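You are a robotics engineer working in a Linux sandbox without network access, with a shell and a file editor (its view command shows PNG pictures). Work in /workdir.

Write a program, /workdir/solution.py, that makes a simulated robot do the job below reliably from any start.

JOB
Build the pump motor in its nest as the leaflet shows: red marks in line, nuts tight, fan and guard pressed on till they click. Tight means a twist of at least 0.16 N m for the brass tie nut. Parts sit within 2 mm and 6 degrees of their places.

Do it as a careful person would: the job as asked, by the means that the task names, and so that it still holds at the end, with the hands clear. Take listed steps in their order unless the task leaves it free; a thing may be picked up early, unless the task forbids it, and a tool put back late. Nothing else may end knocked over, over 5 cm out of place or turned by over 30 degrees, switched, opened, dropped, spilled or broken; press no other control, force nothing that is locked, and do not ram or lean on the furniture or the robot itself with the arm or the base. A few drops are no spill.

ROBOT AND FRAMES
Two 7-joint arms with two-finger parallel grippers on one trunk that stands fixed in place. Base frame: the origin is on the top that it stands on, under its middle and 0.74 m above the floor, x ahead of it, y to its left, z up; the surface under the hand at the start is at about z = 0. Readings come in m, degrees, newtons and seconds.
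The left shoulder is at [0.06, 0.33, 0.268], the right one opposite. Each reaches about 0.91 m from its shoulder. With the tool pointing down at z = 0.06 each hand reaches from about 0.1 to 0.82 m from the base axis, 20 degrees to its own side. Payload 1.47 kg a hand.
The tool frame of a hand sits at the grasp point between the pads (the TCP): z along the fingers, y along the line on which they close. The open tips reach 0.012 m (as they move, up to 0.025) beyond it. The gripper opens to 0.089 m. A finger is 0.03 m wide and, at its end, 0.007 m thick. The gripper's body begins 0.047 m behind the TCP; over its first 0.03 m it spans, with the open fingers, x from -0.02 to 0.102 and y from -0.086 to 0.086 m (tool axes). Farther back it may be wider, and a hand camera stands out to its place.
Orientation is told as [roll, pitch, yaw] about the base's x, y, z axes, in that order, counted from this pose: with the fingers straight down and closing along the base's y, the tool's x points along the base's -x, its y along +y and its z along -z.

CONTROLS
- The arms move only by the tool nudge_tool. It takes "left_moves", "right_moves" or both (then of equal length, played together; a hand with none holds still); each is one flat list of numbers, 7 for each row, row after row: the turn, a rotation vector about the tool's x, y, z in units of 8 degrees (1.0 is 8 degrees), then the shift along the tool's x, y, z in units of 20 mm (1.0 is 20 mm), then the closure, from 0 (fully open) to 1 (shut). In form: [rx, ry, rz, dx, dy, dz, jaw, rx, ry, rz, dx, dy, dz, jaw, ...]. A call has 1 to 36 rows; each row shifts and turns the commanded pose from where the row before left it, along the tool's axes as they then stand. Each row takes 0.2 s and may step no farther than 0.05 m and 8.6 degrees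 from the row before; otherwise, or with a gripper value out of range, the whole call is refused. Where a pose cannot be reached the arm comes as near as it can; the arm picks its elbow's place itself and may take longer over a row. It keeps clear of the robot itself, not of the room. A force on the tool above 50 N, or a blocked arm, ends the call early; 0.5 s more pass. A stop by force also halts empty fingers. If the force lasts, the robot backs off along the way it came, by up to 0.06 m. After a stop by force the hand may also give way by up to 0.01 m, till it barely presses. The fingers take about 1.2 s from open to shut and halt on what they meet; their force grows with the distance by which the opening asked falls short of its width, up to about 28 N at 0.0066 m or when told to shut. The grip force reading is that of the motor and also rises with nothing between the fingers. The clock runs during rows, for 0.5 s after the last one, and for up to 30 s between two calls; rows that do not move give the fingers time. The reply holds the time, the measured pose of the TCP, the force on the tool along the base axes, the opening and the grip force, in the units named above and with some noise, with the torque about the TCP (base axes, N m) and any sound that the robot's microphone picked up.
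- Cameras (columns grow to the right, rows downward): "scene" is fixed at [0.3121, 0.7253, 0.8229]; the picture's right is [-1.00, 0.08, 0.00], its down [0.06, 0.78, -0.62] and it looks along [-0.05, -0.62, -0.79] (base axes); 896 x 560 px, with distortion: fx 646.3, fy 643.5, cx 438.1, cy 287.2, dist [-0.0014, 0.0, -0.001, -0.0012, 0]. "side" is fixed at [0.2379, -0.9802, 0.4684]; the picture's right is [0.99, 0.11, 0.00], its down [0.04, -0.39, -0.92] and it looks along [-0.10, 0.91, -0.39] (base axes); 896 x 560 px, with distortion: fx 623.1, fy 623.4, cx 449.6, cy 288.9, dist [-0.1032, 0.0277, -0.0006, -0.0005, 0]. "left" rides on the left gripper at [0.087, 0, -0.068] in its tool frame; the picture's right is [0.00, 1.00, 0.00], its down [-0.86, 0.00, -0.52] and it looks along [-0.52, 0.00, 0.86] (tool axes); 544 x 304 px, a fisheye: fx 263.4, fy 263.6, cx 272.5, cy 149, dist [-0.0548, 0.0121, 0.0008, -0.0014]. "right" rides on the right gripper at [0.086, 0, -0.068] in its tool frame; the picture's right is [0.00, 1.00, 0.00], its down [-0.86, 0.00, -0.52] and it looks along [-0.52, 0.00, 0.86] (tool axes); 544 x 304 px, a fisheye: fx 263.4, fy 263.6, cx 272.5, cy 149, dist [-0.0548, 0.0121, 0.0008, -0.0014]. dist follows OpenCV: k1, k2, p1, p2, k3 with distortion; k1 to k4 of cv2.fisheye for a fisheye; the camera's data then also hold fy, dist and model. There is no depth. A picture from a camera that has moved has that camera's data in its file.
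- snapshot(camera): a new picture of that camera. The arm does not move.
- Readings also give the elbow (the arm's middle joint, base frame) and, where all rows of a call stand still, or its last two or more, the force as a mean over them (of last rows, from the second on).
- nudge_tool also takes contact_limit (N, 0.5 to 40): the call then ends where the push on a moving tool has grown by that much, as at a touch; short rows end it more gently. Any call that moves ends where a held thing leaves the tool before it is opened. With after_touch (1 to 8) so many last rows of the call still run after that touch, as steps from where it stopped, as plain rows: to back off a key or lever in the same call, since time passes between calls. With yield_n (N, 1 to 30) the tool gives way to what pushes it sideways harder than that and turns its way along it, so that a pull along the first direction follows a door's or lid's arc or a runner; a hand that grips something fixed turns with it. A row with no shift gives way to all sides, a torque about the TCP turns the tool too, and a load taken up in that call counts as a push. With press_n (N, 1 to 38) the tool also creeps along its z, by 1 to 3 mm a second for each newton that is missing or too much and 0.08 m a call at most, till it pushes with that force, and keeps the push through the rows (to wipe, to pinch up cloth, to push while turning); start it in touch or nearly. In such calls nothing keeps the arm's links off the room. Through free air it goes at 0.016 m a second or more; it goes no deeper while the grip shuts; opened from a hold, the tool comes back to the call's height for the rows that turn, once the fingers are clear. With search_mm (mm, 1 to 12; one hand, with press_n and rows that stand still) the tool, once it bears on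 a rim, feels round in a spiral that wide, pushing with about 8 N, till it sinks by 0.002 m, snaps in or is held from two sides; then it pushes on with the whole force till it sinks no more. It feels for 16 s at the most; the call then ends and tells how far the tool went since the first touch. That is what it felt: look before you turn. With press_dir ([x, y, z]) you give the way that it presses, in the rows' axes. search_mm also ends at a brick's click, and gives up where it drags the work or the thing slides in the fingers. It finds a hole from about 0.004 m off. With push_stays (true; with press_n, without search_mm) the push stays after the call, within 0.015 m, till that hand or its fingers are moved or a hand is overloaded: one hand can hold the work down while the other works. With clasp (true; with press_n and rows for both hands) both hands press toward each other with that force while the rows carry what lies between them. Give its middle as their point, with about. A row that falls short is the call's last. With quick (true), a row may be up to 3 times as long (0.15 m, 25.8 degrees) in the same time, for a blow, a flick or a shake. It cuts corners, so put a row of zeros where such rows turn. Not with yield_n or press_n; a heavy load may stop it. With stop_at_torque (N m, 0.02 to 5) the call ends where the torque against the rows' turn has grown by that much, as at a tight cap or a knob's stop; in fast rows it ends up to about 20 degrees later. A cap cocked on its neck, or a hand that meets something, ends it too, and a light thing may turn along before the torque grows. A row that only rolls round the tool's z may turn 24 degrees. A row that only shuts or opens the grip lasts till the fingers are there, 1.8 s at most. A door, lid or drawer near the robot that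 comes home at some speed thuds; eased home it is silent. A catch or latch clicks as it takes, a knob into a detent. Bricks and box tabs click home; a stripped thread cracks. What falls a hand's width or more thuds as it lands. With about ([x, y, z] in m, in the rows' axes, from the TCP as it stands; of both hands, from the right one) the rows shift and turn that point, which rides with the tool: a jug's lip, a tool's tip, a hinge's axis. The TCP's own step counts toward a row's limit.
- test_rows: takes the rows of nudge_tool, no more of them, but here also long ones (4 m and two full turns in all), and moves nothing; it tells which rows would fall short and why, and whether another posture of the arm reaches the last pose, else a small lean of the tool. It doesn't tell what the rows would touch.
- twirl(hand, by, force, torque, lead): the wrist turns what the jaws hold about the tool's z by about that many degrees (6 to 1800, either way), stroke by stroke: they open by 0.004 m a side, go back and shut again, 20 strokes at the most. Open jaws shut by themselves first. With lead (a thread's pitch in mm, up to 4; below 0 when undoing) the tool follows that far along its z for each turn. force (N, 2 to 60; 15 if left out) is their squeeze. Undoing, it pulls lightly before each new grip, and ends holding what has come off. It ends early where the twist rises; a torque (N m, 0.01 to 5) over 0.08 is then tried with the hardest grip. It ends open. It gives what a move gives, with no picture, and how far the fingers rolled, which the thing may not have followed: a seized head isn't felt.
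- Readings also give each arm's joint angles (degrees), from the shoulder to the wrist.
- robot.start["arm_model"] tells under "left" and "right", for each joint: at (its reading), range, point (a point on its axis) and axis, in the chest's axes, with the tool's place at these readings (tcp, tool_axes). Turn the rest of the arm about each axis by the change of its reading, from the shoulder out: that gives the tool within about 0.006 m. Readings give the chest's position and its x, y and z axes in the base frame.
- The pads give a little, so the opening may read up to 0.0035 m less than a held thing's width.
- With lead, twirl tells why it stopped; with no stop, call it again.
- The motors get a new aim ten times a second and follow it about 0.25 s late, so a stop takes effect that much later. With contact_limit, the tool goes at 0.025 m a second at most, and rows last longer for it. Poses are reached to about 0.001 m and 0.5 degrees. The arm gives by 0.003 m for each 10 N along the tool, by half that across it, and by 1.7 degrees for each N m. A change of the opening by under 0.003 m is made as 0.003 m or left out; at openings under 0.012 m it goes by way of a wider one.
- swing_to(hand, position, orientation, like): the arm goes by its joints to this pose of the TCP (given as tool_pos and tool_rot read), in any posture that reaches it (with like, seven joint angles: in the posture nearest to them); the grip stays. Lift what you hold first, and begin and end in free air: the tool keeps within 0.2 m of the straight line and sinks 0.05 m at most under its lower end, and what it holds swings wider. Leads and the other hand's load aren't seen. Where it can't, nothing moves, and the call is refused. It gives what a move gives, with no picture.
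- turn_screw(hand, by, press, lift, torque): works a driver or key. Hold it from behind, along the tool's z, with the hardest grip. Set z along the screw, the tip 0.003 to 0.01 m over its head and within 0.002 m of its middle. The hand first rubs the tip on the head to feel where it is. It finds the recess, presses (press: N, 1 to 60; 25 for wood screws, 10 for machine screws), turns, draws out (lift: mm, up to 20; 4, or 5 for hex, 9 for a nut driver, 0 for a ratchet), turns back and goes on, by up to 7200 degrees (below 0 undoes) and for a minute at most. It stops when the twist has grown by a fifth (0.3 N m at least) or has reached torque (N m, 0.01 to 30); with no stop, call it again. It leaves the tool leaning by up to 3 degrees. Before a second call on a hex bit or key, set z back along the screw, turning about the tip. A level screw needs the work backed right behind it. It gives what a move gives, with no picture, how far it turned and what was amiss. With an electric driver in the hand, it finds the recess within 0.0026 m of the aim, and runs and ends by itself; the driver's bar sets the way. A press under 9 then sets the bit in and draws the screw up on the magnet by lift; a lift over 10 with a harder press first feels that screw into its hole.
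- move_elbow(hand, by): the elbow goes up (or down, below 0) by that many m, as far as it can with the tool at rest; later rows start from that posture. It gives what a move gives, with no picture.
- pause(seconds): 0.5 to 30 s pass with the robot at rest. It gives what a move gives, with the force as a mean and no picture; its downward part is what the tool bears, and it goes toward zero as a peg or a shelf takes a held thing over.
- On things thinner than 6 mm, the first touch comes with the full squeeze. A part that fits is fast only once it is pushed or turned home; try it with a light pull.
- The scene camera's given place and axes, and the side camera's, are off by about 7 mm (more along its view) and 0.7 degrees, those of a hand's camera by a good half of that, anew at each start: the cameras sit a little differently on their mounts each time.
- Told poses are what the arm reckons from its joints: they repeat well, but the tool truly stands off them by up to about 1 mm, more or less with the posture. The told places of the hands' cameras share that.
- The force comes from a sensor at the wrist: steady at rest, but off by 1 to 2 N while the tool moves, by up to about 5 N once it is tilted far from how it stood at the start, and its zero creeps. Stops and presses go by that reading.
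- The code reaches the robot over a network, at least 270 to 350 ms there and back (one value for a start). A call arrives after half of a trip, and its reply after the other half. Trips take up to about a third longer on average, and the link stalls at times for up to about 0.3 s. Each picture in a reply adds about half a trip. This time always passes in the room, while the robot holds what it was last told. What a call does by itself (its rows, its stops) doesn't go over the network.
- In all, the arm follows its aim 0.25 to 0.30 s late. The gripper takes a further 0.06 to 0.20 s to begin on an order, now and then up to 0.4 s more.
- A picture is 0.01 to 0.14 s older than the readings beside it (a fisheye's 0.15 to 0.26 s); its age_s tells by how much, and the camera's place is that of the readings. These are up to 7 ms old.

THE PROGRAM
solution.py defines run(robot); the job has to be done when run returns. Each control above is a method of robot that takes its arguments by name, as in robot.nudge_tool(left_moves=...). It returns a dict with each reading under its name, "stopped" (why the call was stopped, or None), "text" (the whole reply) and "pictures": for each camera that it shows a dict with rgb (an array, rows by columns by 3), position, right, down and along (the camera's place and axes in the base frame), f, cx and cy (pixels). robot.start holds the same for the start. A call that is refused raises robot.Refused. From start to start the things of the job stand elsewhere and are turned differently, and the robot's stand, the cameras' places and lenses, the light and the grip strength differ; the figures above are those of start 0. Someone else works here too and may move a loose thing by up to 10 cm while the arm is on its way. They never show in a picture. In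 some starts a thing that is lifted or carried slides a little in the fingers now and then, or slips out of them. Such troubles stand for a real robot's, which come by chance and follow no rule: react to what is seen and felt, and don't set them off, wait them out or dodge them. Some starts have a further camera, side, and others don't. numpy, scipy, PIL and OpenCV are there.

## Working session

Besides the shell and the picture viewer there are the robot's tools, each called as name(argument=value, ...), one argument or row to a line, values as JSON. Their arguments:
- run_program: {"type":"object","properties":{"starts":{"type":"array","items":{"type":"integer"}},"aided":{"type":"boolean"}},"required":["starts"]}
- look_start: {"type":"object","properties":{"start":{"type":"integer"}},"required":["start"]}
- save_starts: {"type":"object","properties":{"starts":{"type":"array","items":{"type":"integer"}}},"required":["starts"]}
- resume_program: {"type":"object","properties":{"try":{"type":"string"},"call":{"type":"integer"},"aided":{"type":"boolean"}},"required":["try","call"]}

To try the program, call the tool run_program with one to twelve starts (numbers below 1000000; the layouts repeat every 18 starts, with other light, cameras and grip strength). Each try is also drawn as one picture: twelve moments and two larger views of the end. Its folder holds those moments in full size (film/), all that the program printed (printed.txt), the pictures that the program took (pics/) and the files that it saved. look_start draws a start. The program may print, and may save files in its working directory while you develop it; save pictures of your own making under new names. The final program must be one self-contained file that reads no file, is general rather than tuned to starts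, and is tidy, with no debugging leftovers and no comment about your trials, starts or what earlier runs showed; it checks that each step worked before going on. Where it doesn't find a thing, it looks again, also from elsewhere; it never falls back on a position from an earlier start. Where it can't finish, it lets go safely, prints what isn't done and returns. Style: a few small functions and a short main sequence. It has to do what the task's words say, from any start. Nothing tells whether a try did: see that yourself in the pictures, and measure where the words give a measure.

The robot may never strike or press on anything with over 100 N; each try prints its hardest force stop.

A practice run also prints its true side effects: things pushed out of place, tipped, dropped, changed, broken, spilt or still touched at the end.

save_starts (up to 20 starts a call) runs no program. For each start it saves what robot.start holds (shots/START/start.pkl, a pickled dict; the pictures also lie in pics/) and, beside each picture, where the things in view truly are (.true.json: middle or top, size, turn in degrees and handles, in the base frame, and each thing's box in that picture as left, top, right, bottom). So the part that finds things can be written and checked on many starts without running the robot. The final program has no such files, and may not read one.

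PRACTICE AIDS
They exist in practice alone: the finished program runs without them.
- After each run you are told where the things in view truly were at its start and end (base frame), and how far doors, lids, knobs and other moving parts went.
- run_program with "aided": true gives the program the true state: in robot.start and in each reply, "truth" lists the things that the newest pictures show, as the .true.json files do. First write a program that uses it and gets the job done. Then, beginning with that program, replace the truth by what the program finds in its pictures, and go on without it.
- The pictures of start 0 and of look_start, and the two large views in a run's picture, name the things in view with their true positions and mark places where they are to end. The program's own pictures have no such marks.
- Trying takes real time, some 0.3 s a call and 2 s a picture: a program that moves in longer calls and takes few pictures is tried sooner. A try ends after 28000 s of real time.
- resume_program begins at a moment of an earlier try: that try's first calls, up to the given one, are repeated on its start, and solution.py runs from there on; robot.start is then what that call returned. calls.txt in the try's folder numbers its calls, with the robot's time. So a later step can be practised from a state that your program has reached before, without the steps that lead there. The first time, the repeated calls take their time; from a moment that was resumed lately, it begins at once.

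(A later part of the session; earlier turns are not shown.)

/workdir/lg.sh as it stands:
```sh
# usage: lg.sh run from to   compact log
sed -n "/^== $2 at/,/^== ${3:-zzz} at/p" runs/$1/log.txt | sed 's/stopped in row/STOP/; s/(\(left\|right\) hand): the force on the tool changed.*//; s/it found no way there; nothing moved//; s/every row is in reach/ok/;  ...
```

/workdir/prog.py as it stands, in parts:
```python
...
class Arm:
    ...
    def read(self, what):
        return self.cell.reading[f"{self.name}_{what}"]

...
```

run_program(
  starts=[164,166,167,169,171,172,173,174,175,176,177,178],
  aided=true,
)

```text
start 164: the program ran to its end; ended at 2365 s after 1100 calls; force stops 0; side effects: none; picture: runs/031_start164/film.png
truly, at the start (base frame, m): end shield middle [0.219, 0.424, 0.039], turned -44.0 degrees; black-sealed bearing middle [0.156, 0.274, 0.004], turned -114.0 degrees; black-sealed bearing middle [0.493, 0.315, 0.004], turned 54.0 degrees; small stator middle [0.366, 0.289, 0.023], turned -164.0 degrees; small rotor middle [0.448, 0.21, 0.057], turned -178.0 degrees; brass spacer middle [0.505, 0.516, 0.008], turned -146.0 degrees; flanged crankcase middle [0.199, 0.172, 0.023], turned -132.0 degrees; weighted eccentric middle [0.358, 0.056, 0.008], turned 92.0 degrees; red-sealed bearing middle [0.258, 0.074, 0.004], turned -129.0 degrees; piston rod middle [0.17, -0.053, 0.01], turned -81.0 degrees; blue collar middle [0.062, 0.086, 0.005], turned -173.0 degrees; brass tie nut middle [0.413, 0.116, 0.007], turned -59.0 degrees; brass tie nut middle [0.208, 0.009, 0.007], turned -165.0 degrees; white fan middle [0.712, 0.522, 0.007], turned -96.0 degrees; four-legged guard middle [0.382, 0.452, 0.033], turned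 28.0 degrees; pump motor leaflet middle [0.543, 0.011, 0.133], turned -131.0 degrees
truly, at the end (base frame, m): end shield middle [0.28, 0.201, 0.049], turned -136.0 degrees; black-sealed bearing middle [0.28, 0.201, 0.025], turned -121.0 degrees; black-sealed bearing middle [0.28, 0.201, 0.076], turned 14.0 degrees; small stator middle [0.28, 0.201, 0.041], turned 167.0 degrees; small rotor middle [0.28, 0.201, 0.07], turned -147.0 degrees; brass spacer middle [0.28, 0.2, 0.064], turned 157.0 degrees; flanged crankcase middle [0.287, 0.207, 0.074], turned -137.0 degrees; weighted eccentric middle [0.278, 0.198, 0.088], turned -136.0 degrees; red-sealed bearing middle [0.283, 0.203, 0.092], turned -106.0 degrees; piston rod middle [0.298, 0.216, 0.092], turned -136.0 degrees; blue collar middle [0.281, 0.201, 0.101], turned -130.0 degrees; brass tie nut middle [0.249, 0.232, 0.085], turned 6.0 degrees; brass tie nut middle [0.311, 0.169, 0.085], turned 129.0 degrees; white fan middle [0.28, 0.201, 0.113], turned -136.0 degrees; four-legged guard middle [0.28, 0.201, 0.107], turned -46.0 degrees; pump motor leaflet middle [0.543, 0.011, 0.133], turned -131.0 degrees
Trying again: the fingers didn't close on the rotor.
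Trying again: the crankcase slipped out of the fingers.
Trying again: the rotor lies otherwise than it seemed.
built

start 166: the program ran to its end; ended at 2394 s after 1184 calls; force stops 0; side effects: none; picture: runs/031_start166/film.png
truly, at the start (base frame, m): end shield middle [0.341, 0.565, 0.039], turned -8.0 degrees; black-sealed bearing middle [0.24, 0.511, 0.004], turned 180.0 degrees; black-sealed bearing middle [0.293, 0.157, 0.004], turned -77.0 degrees; small stator middle [0.235, 0.314, 0.023], turned -102.0 degrees; small rotor middle [0.308, 0.34, 0.053], turned -55.0 degrees; brass spacer middle [0.033, 0.429, 0.008], turned -3.0 degrees; flanged crankcase middle [0.051, -0.126, 0.023], turned 153.0 degrees; weighted eccentric middle [0.189, 0.026, 0.015], turned -120.0 degrees; red-sealed bearing middle [0.317, -0.029, 0.004], turned -120.0 degrees; piston rod middle [0.265, -0.302, 0.011], turned 10.0 degrees; blue collar middle [0.182, -0.329, 0.005], turned 11.0 degrees; brass tie nut middle [0.203, 0.218, 0.007], turned -10.0 degrees; brass tie nut middle [0.092, 0.077, 0.007], turned -152.0 degrees; white fan middle [0.325, 0.452, 0.007], turned 69.0 degrees; four-legged guard middle [0.011, 0.179, 0.033], turned -53.0 degrees; pump motor leaflet middle [0.539, 0.096, 0.133], turned -74.0 degrees
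truly, at the end (base frame, m): end shield middle [0.205, 0.09, 0.049], turned -91.0 degrees; black-sealed bearing middle [0.206, 0.09, 0.076], turned -61.0 degrees; small stator middle [0.205, 0.09, 0.041], turned -162.0 degrees; small rotor middle [0.206, 0.09, 0.07], turned -119.0 degrees; brass spacer middle [0.206, 0.09, 0.064], turned -170.0 degrees; flanged crankcase middle [0.206, 0.099, 0.073], turned -91.0 degrees; weighted eccentric middle [0.206, 0.086, 0.088], turned -91.0 degrees; red-sealed bearing middle [0.206, 0.093, 0.092], turned -89.0 degrees; piston rod middle [0.206, 0.112, 0.092], turned -91.0 degrees; blue collar middle [0.206, 0.09, 0.101], turned 88.0 degrees; brass tie nut middle [0.161, 0.091, 0.085], turned -2.0 degrees; brass tie nut middle [0.249, 0.088, 0.085], turned 158.0 degrees; white fan middle [0.206, 0.09, 0.113], turned 45.0 degrees; four-legged guard middle [0.206, 0.09, 0.107], turned -4.0 degrees; electric cross screwdriver middle [0.211, -1.01, 0.159], turned -90.0 degrees; way bar (green end pushed in: it drives in; red: o middle [0.216, -1.01, 0.108], slid to -0.005 (shut -0.005, open 0.005)
truly, parts that move: way bar (green end pushed in: it drives in; red: o slides from -5 (shut) to 5 (open) mm: -5 at the start, -5 to -5 on the way, -5 at the end
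Trying again: the black-sealed bearing slipped out of the fingers.
Trying again: the black-sealed bearing lies otherwise than it seemed.
Trying again: the black-sealed bearing lies otherwise than it seemed.
Trying again: the black-sealed bearing lies otherwise than it seemed.
Trying again: the black-sealed bearing lies otherwise than it seemed.
Trying again: the black-sealed bearing lies otherwise than it seemed.
Trying again: the black-sealed bearing lies otherwise than it seemed.
Trying again: the black-sealed bearing lies otherwise than it seemed.
Trying again: the fingers didn't get round the piston rod.
Trying again: the fingers didn't get round the piston rod.
Trying again: the fingers didn't close on the piston rod.
Trying again: the fingers didn't get round the piston rod.
Trying again: the fingers didn't get round the piston rod.
Trying again: the fingers didn't get round the piston rod.
Trying again: the fingers didn't get round the piston rod.
Trying again: the fingers didn't get round the piston rod.
Trying again: the fan is not where it was.
built

start 167: the program ran to its end; ended at 1781 s after 813 calls; force stops 0; side effects: none; picture: runs/031_start167/film.png
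truly, at the start (base frame, m): end shield middle [0.29, 0.414, 0.039], turned -111.0 degrees; black-sealed bearing middle [0.453, 0.487, 0.004], turned -10.0 degrees; black-sealed bearing middle [0.516, 0.584, 0.004], turned -6.0 degrees; small stator middle [0.649, 0.541, 0.023], turned -151.0 degrees; small rotor middle [0.663, 0.365, 0.053], turned -151.0 degrees; brass spacer middle [0.371, 0.294, 0.008], turned 173.0 degrees; flanged crankcase middle [0.012, 0.151, 0.023], turned -151.0 degrees; weighted eccentric middle [0.133, -0.176, 0.008], turned -106.0 degrees; red-sealed bearing middle [0.221, 0.331, 0.004], turned 177.0 degrees; piston rod middle [0.261, -0.014, 0.01], turned -160.0 degrees; blue collar middle [0.162, -0.118, 0.005], turned -153.0 degrees; brass tie nut middle [0.039, -0.18, 0.007], turned 146.0 degrees; brass tie nut middle [0.205, 0.151, 0.007], turned -114.0 degrees; white fan middle [0.413, 0.148, 0.007], turned 20.0 degrees; four-legged guard middle [0.569, 0.329, 0.033], turned -69.0 degrees; pump motor leaflet middle [0.542, 0.025, 0.133], turned -132.0 degrees
truly, at the end (base frame, m): end shield middle [0.28, 0.201, 0.049], turned -137.0 degrees; black-sealed bearing middle [0.28, 0.201, 0.076], turned -51.0 degrees; black-sealed bearing middle [0.279, 0.201, 0.025], turned -82.0 degrees; small stator middle [0.28, 0.202, 0.041], turned 150.0 degrees; small rotor middle [0.28, 0.201, 0.07], turned 175.0 degrees; brass spacer middle [0.28, 0.201, 0.064], turned 137.0 degrees; flanged crankcase middle [0.287, 0.208, 0.074], turned -138.0 degrees; weighted eccentric middle [0.277, 0.198, 0.088], turned -136.0 degrees; red-sealed bearing middle [0.283, 0.203, 0.092], turned 145.0 degrees; piston rod middle [0.297, 0.217,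 0.092], turned -136.0 degrees; blue collar middle [0.28, 0.201, 0.101], turned -108.0 degrees; brass tie nut middle [0.309, 0.169, 0.085], turned 2.0 degrees; brass tie nut middle [0.25, 0.234, 0.085], turned -94.0 degrees; white fan middle [0.28, 0.201, 0.113], turned 14.0 degrees; four-legged guard middle [0.28, 0.202, 0.107], turned -135.0 degrees; pump motor leaflet middle [0.542, 0.025, 0.133], turned -132.0 degrees
built

start 169: the program ran to its end; ended at 2701 s after 1220 calls; force stops 0; side effects: mo guard is still touched; picture: runs/031_start169/film.png
truly, at the start (base frame, m): end shield middle [0.478, 0.267, 0.039], turned 118.0 degrees; black-sealed bearing middle [0.207, -0.053, 0.004], turned -168.0 degrees; black-sealed bearing middle [0.254, 0.346, 0.004], turned 140.0 degrees; small stator middle [0.246, 0.166, 0.023], turned -140.0 degrees; small rotor middle [0.079, 0.039, 0.053], turned 126.0 degrees; brass spacer middle [0.032, 0.123, 0.008], turned 42.0 degrees; flanged crankcase middle [0.414, -0.294, 0.023], turned 34.0 degrees; weighted eccentric middle [0.289, -0.222, 0.015], turned 155.0 degrees; red-sealed bearing middle [0.394, -0.091, 0.004], turned -44.0 degrees; piston rod middle [0.277, -0.415, 0.01], turned -90.0 degrees; blue collar middle [0.152, -0.297, 0.005], turned 119.0 degrees; brass tie nut middle [0.485, -0.411, 0.007], turned -156.0 degrees; brass tie nut middle [0.157, -0.212, 0.007], turned 17.0 degrees; white fan middle [0.134, -0.089, 0.007], turned 27.0 degrees; four-legged guard middle [0.427, 0.043, 0.033], turned -37.0 degrees; pump motor leaflet middle [0.605, -0.13, 0.133], turned -91.0 degrees
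truly, at the end (base frame, m): end shield middle [0.256, -0.16, 0.049], turned 90.0 degrees; black-sealed bearing middle [0.256, -0.16, 0.076], turned -150.0 degrees; black-sealed bearing middle [0.256, -0.16, 0.025], turned 145.0 degrees; small stator middle [0.256, -0.16, 0.041], turned -94.0 degrees; small rotor middle [0.256, -0.16, 0.07], turned 128.0 degrees; flanged crankcase middle [0.257, -0.151, 0.074], turned -90.0 degrees; weighted eccentric middle [0.257, -0.164, 0.088], turned -87.0 degrees; red-sealed bearing middle [0.257, -0.157, 0.092], turned -28.0 degrees; piston rod middle [0.256, -0.137, 0.092], turned -90.0 degrees; blue collar middle [0.256, -0.16, 0.101], turned 129.0 degrees; brass tie nut middle [0.3, -0.16, 0.085], turned 174.0 degrees; brass tie nut middle [0.212, -0.16, 0.085], turned 12.0 degrees; white fan middle [0.256, -0.16, 0.113], turned 43.0 degrees; four-legged guard middle [0.426, 0.042, 0.127], turned -37.0 degrees; pump motor leaflet middle [0.605, -0.13, 0.133], turned -91.0 degrees
Trying again: the eccentric is not where it was.
Trying again: no hand could grip the eccentric where it was.
Trying again: the eccentric lies otherwise than it seemed.
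Trying again: the eccentric lies otherwise than it seemed.
Trying again: the fingers can't get round the eccentric.
Trying again: the fingers can't get round the eccentric.
Trying again: the fingers can't get round the eccentric.
Trying again: the fingers can't get round the eccentric.
Trying again: the fingers can't get round the eccentric.

start 171: the program ran to its end; ended at 1652 s after 788 calls; force stops 0; side effects: none; picture: runs/031_start171/film.png
truly, at the start (base frame, m): end shield middle [0.125, 0.118, 0.039], turned -14.0 degrees; black-sealed bearing middle [0.223, 0.411, 0.004], turned -39.0 degrees; black-sealed bearing middle [0.138, 0.244, 0.004], turned -28.0 degrees; small stator middle [0.37, 0.494, 0.023], turned 75.0 degrees; small rotor middle [0.431, 0.294, 0.053], turned -74.0 degrees; brass spacer middle [0.316, 0.259, 0.008], turned 50.0 degrees; flanged crankcase middle [0.14, -0.036, 0.023], turned -80.0 degrees; weighted eccentric middle [0.243, -0.206, 0.008], turned -29.0 degrees; red-sealed bearing middle [0.367, 0.058, 0.004], turned -167.0 degrees; piston rod middle [0.019, -0.153, 0.01], turned 131.0 degrees; blue collar middle [0.389, -0.426, 0.005], turned -120.0 degrees; brass tie nut middle [0.396, -0.077, 0.007], turned 75.0 degrees; brass tie nut middle [0.345, -0.187, 0.007], turned -44.0 degrees; white fan middle [0.223, 0.259, 0.007], turned 101.0 degrees; four-legged guard middle [0.251, 0.158, 0.033], turned -129.0 degrees; pump motor leaflet middle [0.594, 0.028, 0.133], turned -87.0 degrees
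truly, at the end (base frame, m): end shield middle [0.256, 0.041, 0.049], turned -91.0 degrees; black-sealed bearing middle [0.256, 0.041, 0.025], turned -73.0 degrees; black-sealed bearing middle [0.256, 0.041, 0.076], turned 75.0 degrees; small stator middle [0.256, 0.041, 0.041], turned 31.0 degrees; small rotor middle [0.256, 0.041, 0.07], turned -133.0 degrees; brass spacer middle [0.256, 0.041, 0.064], turned 7.0 degrees; flanged crankcase middle [0.256, 0.05, 0.074], turned -91.0 degrees; weighted eccentric middle [0.256, 0.037, 0.088], turned -89.0 degrees; red-sealed bearing middle [0.256, 0.044, 0.092], turned -150.0 degrees; piston rod middle [0.257, 0.064, 0.092], turned -90.0 degrees; blue collar middle [0.256, 0.041, 0.101], turned -45.0 degrees; brass tie nut middle [0.3, 0.04, 0.085], turned 10.0 degrees; brass tie nut middle [0.212, 0.041, 0.085], turned 46.0 degrees; white fan middle [0.256, 0.041, 0.113], turned 43.0 degrees; four-legged guard middle [0.256, 0.041, 0.107], turned -91.0 degrees; electric cross screwdriver middle [0.261, -1.06, 0.159], turned -90.0 degrees
Trying again: the fingers didn't get round the fan.
Trying again: the fan is not where it was.
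built

start 172: the program ran to its end; ended at 963 s after 481 calls; force stops 0; side effects: none; picture: runs/031_start172/film.png
truly, at the start (base frame, m): end shield middle [0.434, -0.189, 0.039], turned 153.0 degrees; black-sealed bearing middle [0.133, -0.208, 0.004], turned 122.0 degrees; black-sealed bearing middle [0.293, 0.006, 0.004], turned -105.0 degrees; small stator middle [0.1, -0.057, 0.023], turned 159.0 degrees; small rotor middle [0.21, -0.139, 0.053], turned 146.0 degrees; brass spacer middle [-0.043, -0.066, 0.008], turned 7.0 degrees; flanged crankcase middle [0.375, -0.332, 0.023], turned 53.0 degrees; weighted eccentric middle [0.286, -0.417, 0.008], turned 92.0 degrees; red-sealed bearing middle [0.243, -0.343, 0.004], turned 126.0 degrees; piston rod middle [0.533, -0.637, 0.01], turned 45.0 degrees; blue collar middle [0.478, -0.366, 0.005], turned 152.0 degrees; brass tie nut middle [0.508, -0.52, 0.007], turned 36.0 degrees; brass tie nut middle [0.717, -0.317, 0.007], turned 91.0 degrees; white fan middle [0.146, 0.265, 0.007], turned 172.0 degrees; four-legged guard middle [0.159, 0.09, 0.033], turned -33.0 degrees; pump motor leaflet middle [0.534, -0.003, 0.133], turned -54.0 degrees
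truly, at the end (base frame, m): end shield middle [0.293, -0.216, 0.049], turned 135.0 degrees; black-sealed bearing middle [0.293, -0.216, 0.025], turned 62.0 degrees; black-sealed bearing middle [0.293, 0.006, 0.004], turned -105.0 degrees; small stator middle [0.294, -0.216, 0.041], turned 115.0 degrees; small rotor middle [0.293, -0.216, 0.07], turned 161.0 degrees; brass spacer middle [-0.008, -0.001, 0.008], turned 95.0 degrees; flanged crankcase middle [0.375, -0.332, 0.023], turned 53.0 degrees; weighted eccentric middle [0.286, -0.417, 0.008], turned 92.0 degrees; red-sealed bearing middle [0.243, -0.343, 0.004], turned 126.0 degrees; piston rod middle [0.533, -0.637, 0.01], turned 45.0 degrees; blue collar middle [0.478, -0.366, 0.005], turned 152.0 degrees; brass tie nut middle [0.508, -0.52, 0.007], turned 36.0 degrees; brass tie nut middle [0.717, -0.317, 0.007], turned 91.0 degrees; white fan middle [0.146, 0.265, 0.007], turned 172.0 degrees; four-legged guard middle [0.159, 0.09, 0.033], turned -33.0 degrees; pump motor leaflet middle [0.534, -0.003, 0.133], turned -54.0 degrees
Trying again: the brass spacer slipped out of the fingers.
STOPPED the brass spacer can't be found 4

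start 173: the program ran to its end; ended at 2050 s after 974 calls; force stops 0; side effects: none; picture: runs/031_start173/film.png
truly, at the start (base frame, m): end shield middle [0.0, 0.485, 0.039], turned -152.0 degrees; black-sealed bearing middle [0.306, 0.444, 0.004], turned 137.0 degrees; black-sealed bearing middle [0.043, 0.151, 0.004], turned -49.0 degrees; small stator middle [0.162, 0.511, 0.023], turned -160.0 degrees; small rotor middle [0.372, 0.386, 0.053], turned 160.0 degrees; brass spacer middle [-0.038, 0.241, 0.008], turned -90.0 degrees; flanged crankcase middle [0.347, 0.15, 0.023], turned 12.0 degrees; weighted eccentric middle [0.293, -0.215, 0.009], turned -123.0 degrees; red-sealed bearing middle [0.243, 0.067, 0.004], turned 160.0 degrees; piston rod middle [0.111, -0.095, 0.01], turned -132.0 degrees; blue collar middle [0.36, -0.083, 0.005], turned 159.0 degrees; brass tie nut middle [0.033, 0.243, 0.007], turned -141.0 degrees; brass tie nut middle [0.158, 0.037, 0.007], turned -139.0 degrees; white fan middle [0.292, 0.67, 0.007], turned -86.0 degrees; four-legged guard middle [0.214, 0.369, 0.033], turned 114.0 degrees; pump motor leaflet middle [0.542, 0.275, 0.133], turned -84.0 degrees
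truly, at the end (base frame, m): end shield middle [0.206, 0.189, 0.049], turned 89.0 degrees; black-sealed bearing middle [0.206, 0.189, 0.076], turned 58.0 degrees; black-sealed bearing middle [0.206, 0.19, 0.025], turned -78.0 degrees; small stator middle [0.206, 0.19, 0.041], turned 156.0 degrees; small rotor middle [0.206, 0.19, 0.07], turned 101.0 degrees; brass spacer middle [0.206, 0.19, 0.064], turned 2.0 degrees; flanged crankcase middle [0.206, 0.199, 0.074], turned -91.0 degrees; weighted eccentric middle [0.206, 0.185, 0.088], turned -90.0 degrees; red-sealed bearing middle [0.206, 0.193, 0.092], turned 179.0 degrees; piston rod middle [0.207, 0.212, 0.092], turned -90.0 degrees; blue collar middle [0.206, 0.189, 0.101], turned 178.0 degrees; brass tie nut middle [0.25, 0.189, 0.085], turned -154.0 degrees; brass tie nut middle [0.162, 0.19, 0.085], turned -22.0 degrees; white fan middle [0.206, 0.19, 0.113], turned 170.0 degrees; four-legged guard middle [0.206, 0.19, 0.107], turned 88.0 degrees; electric cross screwdriver middle [0.211, -0.91, 0.159], turned -90.0 degrees
Trying again: the stator is not where it was.
Trying again: the brass spacer slipped out of the fingers.
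Trying again: the brass tie nut slipped out of the fingers.
built

start 174: the program ran to its end; ended at 784 s after 437 calls; force stops 0; side effects: mo bearing a on the floor; picture: runs/031_start174/film.png
truly, at the start (base frame, m): end shield middle [0.159, -0.042, 0.039], turned 44.0 degrees; black-sealed bearing middle [0.239, 0.05, 0.004], turned -106.0 degrees; black-sealed bearing middle [0.409, 0.167, 0.004], turned 110.0 degrees; small stator middle [0.171, 0.289, 0.023], turned -142.0 degrees; small rotor middle [0.428, 0.076, 0.053], turned -37.0 degrees; brass spacer middle [0.351, 0.105, 0.008], turned 108.0 degrees; flanged crankcase middle [0.235, -0.37, 0.023], turned 84.0 degrees; weighted eccentric middle [0.385, -0.638, 0.008], turned -67.0 degrees; red-sealed bearing middle [0.381, -0.175, 0.004], turned 73.0 degrees; piston rod middle [0.366, -0.482, 0.01], turned -56.0 degrees; blue collar middle [0.203, -0.59, 0.005], turned 32.0 degrees; brass tie nut middle [0.257, -0.462, 0.007], turned -50.0 degrees; brass tie nut middle [0.227, -0.247, 0.007], turned -66.0 degrees; white fan middle [0.261, 0.245, 0.007], turned -175.0 degrees; four-legged guard middle [0.136, 0.106, 0.033], turned 103.0 degrees; pump motor leaflet middle [0.552, -0.215, 0.133], turned -91.0 degrees
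truly, at the end (base frame, m): end shield middle [0.255, -0.16, 0.049], turned 91.0 degrees; black-sealed bearing middle [-2.385, -1.05, -0.727], turned -161.0 degrees; black-sealed bearing middle [0.409, 0.167, 0.004], turned 110.0 degrees; small stator middle [0.171, 0.289, 0.023], turned -142.0 degrees; small rotor middle [0.428, 0.076, 0.053], turned -37.0 degrees; brass spacer middle [0.351, 0.105, 0.008], turned 108.0 degrees; flanged crankcase middle [0.235, -0.37, 0.023], turned 84.0 degrees; weighted eccentric middle [0.385, -0.638, 0.008], turned -67.0 degrees; red-sealed bearing middle [0.381, -0.175, 0.004], turned 73.0 degrees; piston rod middle [0.366, -0.482, 0.01], turned -56.0 degrees; blue collar middle [0.203, -0.59, 0.005], turned 32.0 degrees; brass tie nut middle [0.257, -0.462, 0.007], turned -50.0 degrees; brass tie nut middle [0.227, -0.247, 0.007], turned -66.0 degrees; white fan middle [0.261, 0.245, 0.007], turned -175.0 degrees; four-legged guard middle [0.136, 0.106, 0.033], turned 103.0 degrees
Trying again: the black-sealed bearing slipped out of the fingers.
Trying again: the black-sealed bearing is not where it was.
Trying again: the black-sealed bearing lies otherwise than it seemed.
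Trying again: the black-sealed bearing is not where it was.
Trying again: the black-sealed bearing lies otherwise than it seemed.
Trying again: the black-sealed bearing is not where it was.
Trying again: the black-sealed bearing lies otherwise than it seemed.
Trying again: the black-sealed bearing lies otherwise than it seemed.
Trying again: the fingers didn't get round the black-sealed bearing.
Trying again: the fingers didn't get round the black-sealed bearing.
Trying again: the fingers didn't get round the black-sealed bearing.
Trying again: the fingers didn't get round the black-sealed bearing.
Trying again: the fingers didn't get round the black-sealed bearing.
Trying again: the black-sealed bearing is not where it was.
STOPPED the black-sealed bearing can't be handled 1

start 175: the program ran to its end; ended at 1780 s after 816 calls; force stops 0; side effects: none; picture: runs/031_start175/film.png
truly, at the start (base frame, m): end shield middle [0.531, 0.361, 0.039], turned -73.0 degrees; black-sealed bearing middle [0.321, 0.292, 0.004], turned -145.0 degrees; black-sealed bearing middle [0.256, 0.333, 0.004], turned -3.0 degrees; small stator middle [0.701, 0.292, 0.023], turned 75.0 degrees; small rotor middle [0.191, 0.052, 0.053], turned -80.0 degrees; brass spacer middle [0.17, 0.379, 0.008], turned 46.0 degrees; flanged crankcase middle [0.328, 0.053, 0.023], turned 152.0 degrees; weighted eccentric middle [-0.009, 0.121, 0.008], turned 148.0 degrees; red-sealed bearing middle [-0.095, -0.022, 0.004], turned 25.0 degrees; piston rod middle [0.18, 0.151, 0.01], turned -104.0 degrees; blue collar middle [0.143, -0.112, 0.005], turned -91.0 degrees; brass tie nut middle [0.404, 0.153, 0.007], turned 25.0 degrees; brass tie nut middle [0.162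, 0.262, 0.007], turned 99.0 degrees; white fan middle [0.418, 0.396, 0.007], turned 136.0 degrees; four-legged guard middle [0.369, 0.51, 0.033], turned -108.0 degrees; pump motor leaflet middle [0.48, -0.053, 0.133], turned -131.0 degrees
truly, at the end (base frame, m): end shield middle [0.278, 0.202, 0.049], turned -136.0 degrees; black-sealed bearing middle [0.279, 0.202, 0.076], turned 163.0 degrees; black-sealed bearing middle [0.278, 0.202, 0.025], turned -50.0 degrees; small stator middle [0.279, 0.202, 0.041], turned 28.0 degrees; small rotor middle [0.278, 0.202, 0.07], turned -51.0 degrees; brass spacer middle [0.279, 0.201, 0.064], turned -16.0 degrees; flanged crankcase middle [0.286, 0.208, 0.074], turned -137.0 degrees; weighted eccentric middle [0.276, 0.199, 0.088], turned -138.0 degrees; red-sealed bearing middle [0.281, 0.204, 0.092], turned 134.0 degrees; piston rod middle [0.296, 0.217, 0.092], turned -137.0 degrees; blue collar middle [0.279, 0.202, 0.101], turned -47.0 degrees; brass tie nut middle [0.248, 0.234, 0.085], turned 72.0 degrees; brass tie nut middle [0.309, 0.17, 0.085], turned 108.0 degrees; white fan middle [0.278, 0.202, 0.113], turned 89.0 degrees; four-legged guard middle [0.279, 0.201, 0.107], turned -136.0 degrees; pump motor leaflet middle [0.48, -0.053, 0.133], turned -131.0 degrees
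Trying again: the red-sealed bearing had to be pushed into the open.
Trying again: the red-sealed bearing had to be pushed into the open.
built

start 176: the program ran to its end; ended at 2029 s after 870 calls; force stops 0; side effects: none; picture: runs/031_start176/film.png
truly, at the start (base frame, m): end shield middle [0.002, 0.45, 0.039], turned -175.0 degrees; black-sealed bearing middle [0.351, 0.201, 0.004], turned -95.0 degrees; black-sealed bearing middle [0.054, 0.251, 0.004], turned 15.0 degrees; small stator middle [0.2, 0.384, 0.023], turned 96.0 degrees; small rotor middle [0.202, 0.051, 0.053], turned 65.0 degrees; brass spacer middle [0.332, 0.519, 0.008], turned -68.0 degrees; flanged crankcase middle [0.075, -0.124, 0.023], turned 82.0 degrees; weighted eccentric middle [0.212, -0.092, 0.008], turned -25.0 degrees; red-sealed bearing middle [0.282, -0.005, 0.004], turned 56.0 degrees; piston rod middle [0.337, -0.281, 0.01], turned -142.0 degrees; blue collar middle [0.159, -0.011, 0.005], turned 136.0 degrees; brass tie nut middle [0.126, 0.097, 0.007], turned -100.0 degrees; brass tie nut middle [0.046, 0.179, 0.007], turned -132.0 degrees; white fan middle [0.234, 0.289, 0.007], turned 86.0 degrees; four-legged guard middle [0.195, 0.555, 0.033], turned -120.0 degrees; pump motor leaflet middle [0.506, 0.171, 0.133], turned -87.0 degrees
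truly, at the end (base frame, m): end shield middle [0.206, 0.19, 0.049], turned 88.0 degrees; black-sealed bearing middle [0.207, 0.191, 0.076], turned -122.0 degrees; small stator middle [0.206, 0.19, 0.041], turned 97.0 degrees; small rotor middle [0.206, 0.191, 0.07], turned 79.0 degrees; flanged crankcase middle [0.207, 0.199, 0.073], turned -92.0 degrees; weighted eccentric middle [0.206, 0.187, 0.088], turned -92.0 degrees; red-sealed bearing middle [0.207, 0.194, 0.092], turned 68.0 degrees; piston rod middle [0.208, 0.214, 0.092], turned -93.0 degrees; blue collar middle [0.207, 0.191, 0.101], turned 163.0 degrees; brass tie nut middle [0.162, 0.192, 0.085], turned 174.0 degrees; brass tie nut middle [0.25, 0.188, 0.085], turned -180.0 degrees; white fan middle [0.207, 0.191, 0.113], turned 55.0 degrees; four-legged guard middle [0.207, 0.191, 0.107], turned 177.0 degrees; electric cross screwdriver middle [0.211, -0.91, 0.159], turned -90.0 degrees; way bar (green end pushed in: it drives in; red: o middle [0.215, -0.91, 0.108], slid to -0.005 (shut -0.005, open 0.005); tool block middle [0.21, -0.91, 0.035], turned -90.0 degrees
truly, parts that move: way bar (green end pushed in: it drives in; red: o slides from -5 (shut) to 5 (open) mm: -5 at the start, -5 to -5 on the way, -5 at the end
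Trying again: the black-sealed bearing had to be pushed into the open.
Trying again: the black-sealed bearing is not where it was.
built

start 177: the program ran to its end; ended at 1969 s after 965 calls; force stops 0; side effects: none; picture: runs/031_start177/film.png
truly, at the start (base frame, m): end shield middle [0.189, -0.115, 0.039], turned 104.0 degrees; black-sealed bearing middle [0.019, -0.168, 0.004], turned -76.0 degrees; black-sealed bearing middle [0.273, 0.27, 0.004], turned 175.0 degrees; small stator middle [0.108, 0.065, 0.023], turned -4.0 degrees; small rotor middle [0.268, 0.137, 0.053], turned 98.0 degrees; brass spacer middle [0.233, 0.18, 0.008], turned 175.0 degrees; flanged crankcase middle [0.204, -0.556, 0.023], turned -103.0 degrees; weighted eccentric middle [0.174, -0.287, 0.008], turned -111.0 degrees; red-sealed bearing middle [0.356, -0.299, 0.004], turned -53.0 degrees; piston rod middle [0.281, -0.445, 0.01], turned -170.0 degrees; blue collar middle [0.197, -0.381, 0.005], turned -126.0 degrees; brass tie nut middle [-0.001, -0.414, 0.007], turned 170.0 degrees; brass tie nut middle [0.348, -0.526, 0.007], turned 165.0 degrees; white fan middle [-0.058, -0.166, 0.007], turned 140.0 degrees; four-legged guard middle [0.084, 0.221, 0.033], turned -147.0 degrees; pump motor leaflet middle [0.533, -0.264, 0.133], turned -84.0 degrees
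truly, at the end (base frame, m): end shield middle [0.204, -0.211, 0.049], turned 89.0 degrees; black-sealed bearing middle [0.204, -0.211, 0.025], turned 150.0 degrees; small stator middle [0.204, -0.211, 0.041], turned -95.0 degrees; small rotor middle [0.205, -0.21, 0.07], turned 88.0 degrees; brass spacer middle [0.205, -0.21, 0.064], turned 155.0 degrees; flanged crankcase middle [0.205, -0.201, 0.074], turned -91.0 degrees; weighted eccentric middle [0.205, -0.214, 0.088], turned -88.0 degrees; red-sealed bearing middle [0.205, -0.208, 0.092], turned -2.0 degrees; piston rod middle [0.206, -0.188, 0.092], turned -90.0 degrees; blue collar middle [0.205, -0.21, 0.101], turned -65.0 degrees; brass tie nut middle [0.248, -0.211, 0.085], turned -80.0 degrees; brass tie nut middle [0.16, -0.21, 0.085], turned -76.0 degrees; white fan middle [0.205, -0.21, 0.113], turned 61.0 degrees; four-legged guard middle [0.205, -0.21, 0.107], turned -89.0 degrees; pump motor leaflet middle [0.533, -0.264, 0.133], turned -84.0 degrees; silver outlet head middle [0.205, 0.69, 0.011], turned -90.0 degrees
Trying again: the fingers didn't get round the brass tie nut.
Trying again: the eccentric is not where it was.
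built

start 178: the program ran to its end; ended at 2501 s after 1133 calls; force stops 0; side effects: none; picture: runs/031_start178/film.png
truly, at the start (base frame, m): end shield middle [0.17, 0.074, 0.039], turned 134.0 degrees; black-sealed bearing middle [0.382, -0.148, 0.004], turned -106.0 degrees; black-sealed bearing middle [0.028, -0.132, 0.004], turned -35.0 degrees; small stator middle [0.13, 0.193, 0.023], turned 79.0 degrees; small rotor middle [-0.089, -0.059, 0.053], turned 135.0 degrees; brass spacer middle [-0.085, 0.045, 0.008], turned 114.0 degrees; flanged crankcase middle [0.379, -0.426, 0.023], turned -56.0 degrees; weighted eccentric middle [0.44, -0.187, 0.018], turned -46.0 degrees; red-sealed bearing middle [0.312, -0.575, 0.004], turned 63.0 degrees; piston rod middle [0.587, -0.592, 0.01], turned 138.0 degrees; blue collar middle [0.333, -0.331, 0.005], turned 143.0 degrees; brass tie nut middle [0.425, -0.18, 0.007], turned 52.0 degrees; brass tie nut middle [0.503, -0.35, 0.007], turned -165.0 degrees; white fan middle [0.106, -0.214, 0.007], turned 172.0 degrees; four-legged guard middle [-0.023, 0.117, 0.033], turned 109.0 degrees; pump motor leaflet middle [0.508, -0.005, 0.133], turned -41.0 degrees
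truly, at the end (base frame, m): end shield middle [0.294, -0.215, 0.049], turned 134.0 degrees; black-sealed bearing middle [0.294, -0.214, 0.076], turned -106.0 degrees; black-sealed bearing middle [0.294, -0.215, 0.025], turned -141.0 degrees; small stator middle [0.294, -0.215, 0.041], turned 49.0 degrees; small rotor middle [0.294, -0.214, 0.07], turned 62.0 degrees; brass spacer middle [0.294, -0.215, 0.064], turned 175.0 degrees; flanged crankcase middle [0.288, -0.208, 0.074], turned -46.0 degrees; weighted eccentric middle [0.297, -0.217, 0.088], turned -46.0 degrees; red-sealed bearing middle [0.293, -0.212, 0.092], turned 135.0 degrees; piston rod middle [0.28, -0.198, 0.092], turned -46.0 degrees; blue collar middle [0.295, -0.214, 0.101], turned 169.0 degrees; brass tie nut middle [0.263, -0.245, 0.085], turned 172.0 degrees; brass tie nut middle [0.326, -0.184, 0.085], turned 134.0 degrees; white fan middle [0.294, -0.214, 0.113], turned 132.0 degrees; four-legged guard middle [0.295, -0.214, 0.107], turned 135.0 degrees; pump motor leaflet middle [0.508, -0.005, 0.133], turned -41.0 degrees
Trying again: the fingers didn't get round the black-sealed bearing.
built
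```

```bash
cd /workdir; sh lg.sh 031_start174 s1 | grep -v test | sed -n '1,34p' | cut -c1-175; echo; sh lg.sh 031_start172 s4 | grep -v test | sed -n '1,40p' | cut -c1-175
```

```text
== s1 at call 173 cpu 78
174 354.7 nudge l  p[210.8 -161.0 163.2] r[-0.2 -0.4 180.0] F[0.47 -0.11 0.11] g41.6  head pan, tilt: [-14.0, 64.9]
176 357.7 swing l  p[240.4 50.8 161.1] r[-0.2 0.0 120.0] F[0.3 -0.1 0.2] g41.6 q[56 -22 1 150 0 52 -3] head pan, tilt: [-14.0, 64.9]
OVER black left rank 0 lean 0 heading -60 crowd 0.0
178 359.1 nudge l  p[240.4 50.9 161.0] r[-0.2 -0.1 120.0] F[0.2 -0.01 0.17] g41.6  head pan, tilt: [-14.0, 64.9]
179 snap left takeblack
CONFIRM 1.69 black [239.5 50.7 0.1] y0 t0 ERR 0.5,0.7,0.1
180 364.6 nudge l contact=10 p[240.0 50.4 63.0] r[0.2 0.1 120.0] F[0.3 -0.2 0.1] g41.6  head pan, tilt: [-14.0, 64.9]
181 365.7 nudge l  p[240.0 50.4 63.3] r[0.2 0.2 120.0] F[0.27 -0.07 0.09] g41.6  head pan, tilt: [-14.0, 64.9]
182 snap left takeblack
CONFIRM 1.65 black [239.6 50.8 0.1] y-0 t0 ERR 0.6,0.8,0.1
183 368.6 nudge l contact=5 p[239.6 51.4 37.2] r[0.2 0.1 120.0] F[0.4 0.3 0.0] g41.6  head pan, tilt: [-14.0, 64.9]
184 370.2 nudge l contact=5 p[239.7 50.3 28.2] r[-0.2 -0.2 120.0] F[0.2 0.1 0.3] g41.6  head pan, tilt: [-14.0, 64.9]
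185 372.1 nudge l  p[239.6 50.4 28.3] r[-0.2 -0.1 120.0] F[0.18 0.1 0.32] g25.2  head pan, tilt: [-14.0, 64.9]
186 373.6 nudge l  p[239.2 51.3 63.5] r[-0.2 -0.1 120.0] F[0.3 -0.1 -0.2] g25.2  head pan, tilt: [-14.0, 64.9]
187 375.9 nudge l  p[240.3 50.7 160.7] r[-0.2 -0.1 120.0] F[-0.1 0.4 -0.4] g25.2  head pan, tilt: [-14.0, 64.9]
TAKEN left black [240.2 51.1 132.5] y-0 t0 ERR 0.2,1.1,-0.5
189 378.7 swing l  p[215.9 -145.3 164.0] r[-0.2 -0.2 175.2] F[-0.2 -0.1 -0.1] g0.0 q[70 10 2 116 0 55 67] head pan, tilt: [-14.0, 64.9] | stopped (left hand): the held th
190 380.8 nudge l  p[216.3 -144.7 163.4] r[-0.3 -0.2 175.1] F[0.18 0.16 0.0] g0.0  head pan, tilt: [-14.0, 64.9] | heard: thud, thud
191 382.5 nudge l  p[216.3 -144.7 163.3] r[-0.3 -0.2 175.1] F[0.19 0.16 0.0] g30.8  head pan, tilt: [-14.0, 64.9]
PRINT Trying again: the black-sealed bearing slipped out of the fingers.
192 384.0 swing l  p[216.7 -144.9 220.7] r[-0.2 -0.1 175.1] F[0.4 -0.1 0.0] g30.8 q[70 6 2 110 0 63 67] head pan, tilt: [-14.0, 64.9]
193 386.0 swing l  p[186.4 -94.4 219.6] r[0.0 20.2 119.7] F[0.5 0.3 -0.1] g30.8 q[72 -17 4 143 -7 35 20] head pan, tilt: [-14.0, 64.9]
194 387.3 swing l  p[186.4 -94.4 152.0] r[0.0 20.1 119.9] F[0.0 0.0 -0.1] g30.8 q[75 -9 -1 148 -13 22 25] head pan, tilt: [-14.0, 64.9]
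195 388.4 nudge l  p[186.4 -94.5 152.3] r[0.1 20.2 119.9] F[-0.04 0.01 0.01] g30.8  head pan, tilt: [-14.0, 64.9]
196 snap left inspblack
INSPECT black [ 0.215 -0.145] 0.00
197 392.9 swing l  p[170.4 -116.5 247.8] r[-0.2 25.1 119.8] F[0.2 0.2 0.0] g30.8 q[76 -18 3 140 -12 34 27] head pan, tilt: [-14.0, 64.9]
198 394.0 nudge l  p[170.4 -116.6 247.9] r[-0.2 25.1 119.8] F[0.24 -0.06 -0.1] g30.8  head pan, tilt: [-14.0, 64.9]
199 snap left inspblack
200 397.9 swing l  p[307.7 9.9 152.1] r[0.2 20.0 120.1] F[0.2 0.1 -0.2] g30.8 q[51 -17 1 155 8 22 -15] head pan, tilt: [-14.0, 64.9]
201 399.0 nudge l  p[307.4 9.4 152.3] r[0.1 19.9 120.0] F[0.17 0.06 -0.12] g30.8  head pan, tilt: [-14.0, 64.9]
202 snap left inspblack
203 402.5 swing l  p[425.8 81.1 166.5] r[0.0 8.1 120.1] F[0.0 0.2 0.0] g30.8 q[34 -5 -1 136 5 42 -31] head pan, tilt: [-14.0, 64.9]

== s4 at call 328 cpu 93
329 637.3 nudge r  p[23.3 -748.0 379.9] r[0.0 -0.1 85.2] F[0.54 0.6 -0.02] g31.5
330 639.3 swing l  p[341.8 228.1 379.9] r[0.2 0.2 160.0] F[-0.1 0.9 0.6] g16.1 q[19 -33 0 122 0 91 0]
333 643.4 swing r  p[408.4 -577.9 312.9] r[0.2 -0.1 169.0] F[0.0 0.8 -0.5] g31.5 q[-32 -10 -3 114 -1 76 -24]
334 645.5 swing r  p[447.1 -159.0 245.2] r[0.0 -0.2 -107.1] F[-0.2 0.4 -0.2] g31.5 q[24 -9 0 124 0 65 -49]
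335 647.7 swing r  p[108.6 73.0 180.8] r[0.1 0.1 -23.1] F[-0.1 0.8 -0.1] g31.5 q[80 -9 3 135 1 54 -74]
336 650.2 swing r  p[169.1 -184.3 408.0] r[-0.1 0.3 -118.8] F[0.4 0.6 -0.4] g31.5 q[54 -53 0 127 0 106 -8]
337 654.1 swing r  p[-25.8 -213.4 454.9] r[-0.2 -0.1 100.1] F[0.1 0.6 -0.1] g31.5 q[126 -54 0 118 0 116 -154]
338 655.8 swing r  p[-129.5 -135.2 493.3] r[-0.1 -0.1 105.7] F[-0.1 0.3 0.2] g31.5 q[136 -30 -1 99 -1 110 -151]
339 657.4 swing r  p[-330.6 -118.2 359.5] r[-0.3 0.2 126.1] F[0.1 0.6 -0.1] g31.5 q[146 -6 6 102 0 84 -155]
340 659.8 swing r  p[-49.9 -81.9 124.1] r[-0.1 -15.1 60.0] F[-0.1 0.6 -0.4] g31.5 q[121 -38 1 170 -19 42 -104]
OVER space right rank 1 lean -15 heading -120 crowd 0.0
342 661.2 nudge r  p[-50.2 -81.6 124.2] r[-0.2 -15.1 60.0] F[-0.37 0.52 -0.14] g31.5
343 snap right takespace
CONFIRM 1.51 space [-42.4 -66.7 -0.0] y-0 t0 ERR 0.6,-0.7,-0.0
344 665.2 nudge r contact=10 p[-50.0 -82.7 69.2] r[0.1 -14.8 59.9] F[-0.1 0.7 -0.2] g31.5
345 666.4 nudge r  p[-50.1 -82.6 69.5] r[0.2 -14.8 59.9] F[-0.18 0.68 -0.21] g31.5
346 snap right takespace
CONFIRM 1.39 space [-42.5 -66.3 0.2] y-0 t0 ERR 0.5,-0.3,0.2
347 669.3 nudge r contact=5 p[-52.1 -79.7 40.7] r[0.2 -14.8 59.9] F[0.1 0.7 -0.4] g31.5
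348 671.2 nudge r contact=5 p[-49.8 -80.7 30.9] r[-0.2 -15.1 60.0] F[-0.1 0.5 -0.2] g31.5
349 673.0 nudge r  p[-49.8 -80.6 30.6] r[-0.1 -15.2 60.2] F[-0.11 0.68 -0.13] g16.1 q[103 -13 12 173 -41 15 -86]
350 674.5 nudge r  p[-51.3 -80.7 68.9] r[-0.1 -15.1 60.2] F[-0.4 1.0 -0.5] g16.1
351 676.2 nudge r  p[-50.3 -80.3 125.0] r[-0.1 -15.1 60.2] F[-0.3 1.1 -0.5] g16.1
TAKEN right space [-42.2 -66.2 94.6] y-0 t0 ERR 0.8,-0.2,-0.4
354 679.7 swing r  p[-46.7 -130.1 233.2] r[-0.1 0.1 53.9] F[-0.1 0.3 -0.8] g16.1 q[117 -52 1 156 1 76 -116]
355 683.9 swing r  p[-77.8 -154.8 420.4] r[-0.1 0.3 -103.7] F[-0.2 0.4 0.1] g0.0 q[123 -45 2 122 2 103 49] heard: thud | stopped (right hand): the held thing left the too
356 686.0 nudge r  p[-77.9 -154.8 420.0] r[-0.1 0.3 -103.6] F[-0.29 0.37 0.19] g0.0
357 687.5 nudge r  p[-77.9 -154.8 420.0] r[-0.1 0.3 -103.6] F[-0.29 0.35 0.18] g22.0
PRINT Trying again: the brass spacer slipped out of the fingers.
358 690.0 swing r  p[18.7 -153.2 408.4] r[0.1 0.1 -68.5] F[0.0 0.5 0.0] g22.0 q[100 -53 1 127 1 106 -10]
359 693.9 swing r  p[-10.3 -204.1 455.2] r[-0.1 -0.2 93.5] F[0.0 0.6 -0.4] g22.0 q[119 -54 0 118 0 116 -154]
360 696.1 swing r  p[-29.8 -135.3 113.5] r[-0.2 20.2 30.0] F[-0.3 0.6 0.0] g22.0 q[98 -39 0 170 22 59 -125]
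361 697.1 nudge r  p[-29.9 -135.2 113.7] r[-0.1 20.1 30.1] F[-0.33 0.5 -0.07] g22.0
362 snap right inspspace
INSPECT space [-0.08  -0.164] 0.00
363 700.9 swing r  p[-30.1 -135.1 330.1] r[0.0 20.0 30.2] F[-0.4 0.5 -0.2] g22.0 q[93 -48 0 139 18 98 -116]
364 703.2 swing r  p[194.9 -201.9 321.2] r[-14.9 0.6 -96.6] F[-0.4 0.3 -0.2] g22.0 q[30 -49 0 140 9 101 -52]
365 705.6 swing r  p[200.3 -414.2 317.7] r[1.9 -14.1 135.9] F[0.0 0.5 -0.1] g22.0 q[-32 -50 0 140 1 105 12]
366 707.9 swing r  p[11.9 -471.7 320.8] r[18.1 3.1 8.9] F[0.0 0.6 -0.2] g22.0 q[-94 -52 -1 140 -8 108 76]
```

```bash
cd /workdir; cat > st3.py <<'E'
import re,glob,sys,numpy as np
for f in sorted(sum([glob.glob(f'runs/{p}*/log.txt') for p in sys.argv[1:]],[])):
    L=open(f).read().split('\n'); run=f.split('/')[1]
    calls=[(i,re.match(r'(\d+) (\S+) (\w+) \w .*?p\[(\S+) (\S+) (\S+)\].* g([\d.]+)',l)) for i,l in enumerate(L)]
    calls=[(i,m) for i,m in calls if m]
    for i,l in enumerate(L):
        m=re.match(r'PRINT Trying again: the (.*) slipped',l)
        if not m: continue
        prev=[c for c in calls if c[0]<i]
        k=len(prev)-3; c=prev[k][1]; b=prev[k-1][1]
        j=k-1
        while j>0 and abs(float(prev[j-1][1][7])-float(b[7]))<1.5: j-=1
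        dt=float(c[2])-float(prev[j][1][2])
        nxt=next((x for x in L[i:] if x.startswith('INSPECT') and 'ERR' in x),'')
        e=re.search(r'\[(\S+) (\S+) \S+\] y\S+ t(\S+) ERR (\S+?),(\S+?),',nxt)
        tt=re.search(r'truetilt (\S+)',nxt)
        d=''
        if e: d='%.0f'%np.hypot(float(e[1])-float(e[4])-float(c[4]),float(e[2])-float(e[5])-float(c[5]))
        print(run,m[1][-12:].ljust(12),c[3],'dt %.1f'%dt,'z %s>%s'%(b[6],c[6]),'dxy %.0f'%np.hypot(float(c[4])-float(b[4]),float(c[5])-float(b[5])),'rest',d,'tilt',tt[1] if tt else 0)
E
python st3.py 017 018 019 02 031
```

```text
017_start63 piston rod   nudge dt 1.6 z 29.4>87.2 dxy 1 rest 0 tilt 0
017_start65 aled bearing nudge dt 3.8 z 62.6>162.3 dxy 1 rest 55 tilt 0
019_start82 aled bearing nudge dt 2.2 z 63.2>67.1 dxy 1 rest 3 tilt 0
019_start87 crankcase    nudge dt 1.7 z 34.1>86.8 dxy 1 rest 8 tilt 0
023_start81 rass tie nut nudge dt 3.3 z 69.4>126.1 dxy 0 rest 1 tilt 0
023_start81 rass tie nut nudge dt 1.8 z 29.9>69.5 dxy 1 rest 32 tilt 180
023_start87 rass tie nut nudge dt 3.0 z 69.7>118.9 dxy 1 rest 16 tilt 180
024_start126 aled bearing nudge dt 3.5 z 63.0>147.3 dxy 0 rest 2 tilt 0
024_start127 rass tie nut nudge dt 1.6 z 29.7>68.3 dxy 1 rest 1 tilt 0
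024_start127 aled bearing nudge dt 1.5 z 28.3>62.6 dxy 1 rest 1 tilt 0
024_start129 rass tie nut swing dt 5.4 z 122.9>166.2 dxy 103 rest 38 tilt 0
024_start129 eccentric    nudge dt 1.5 z 34.9>71.0 dxy 1 rest 1 tilt 0
024_start137 rass tie nut swing dt 4.8 z 123.2>151.9 dxy 3 rest 3 tilt 0
024_start137 rass tie nut nudge dt 1.7 z 30.2>69.7 dxy 1 rest 30 tilt 180
024_start137 rass tie nut nudge dt 3.2 z 69.1>124.6 dxy 1 rest 8 tilt 0
024_start137 blue collar  nudge dt 1.5 z 27.2>65.4 dxy 1 rest 1 tilt 0
024_start138 stator       nudge dt 2.0 z 41.3>100.6 dxy 0 rest 6 tilt 0
024_start138 eccentric    swing dt 5.5 z 128.4>148.3 dxy 161 rest 60 tilt 0
027_start153 rass tie nut swing dt 54.1 z 124.5>133.3 dxy 88 rest 45 tilt 0
027_start157 rass tie nut nudge dt 3.3 z 70.1>123.7 dxy 2 rest 1 tilt 0
027_start157 aled bearing nudge dt 3.8 z 107.7>149.0 dxy 1 rest 44 tilt 0
027_start157 aled bearing nudge dt 1.7 z 32.1>71.2 dxy 29 rest 22 tilt 0
027_start161 rotor        nudge dt 1.6 z 108.5>159.1 dxy 1 rest 2 tilt 0
029_start153 rass tie nut swing dt 25.0 z 125.1>136.5 dxy 147 rest 169 tilt 0
031_start164 crankcase    nudge dt 2.1 z 33.9>99.5 dxy 1 rest 8 tilt 0
031_start166 aled bearing swing dt 7.5 z 219.6>220.5 dxy 118 rest 16 tilt 90
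031_start172 brass spacer swing dt 10.9 z 233.2>420.4 dxy 40 rest 169 tilt 180
031_start173 brass spacer nudge dt 16.2 z 124.9>94.6 dxy 0 rest 6 tilt 0
031_start173 rass tie nut nudge dt 0.9 z 67.4>71.2 dxy 0 rest 14 tilt 0
031_start174 aled bearing swing dt 6.6 z 160.7>164.0 dxy 198 rest 367 tilt 0
```

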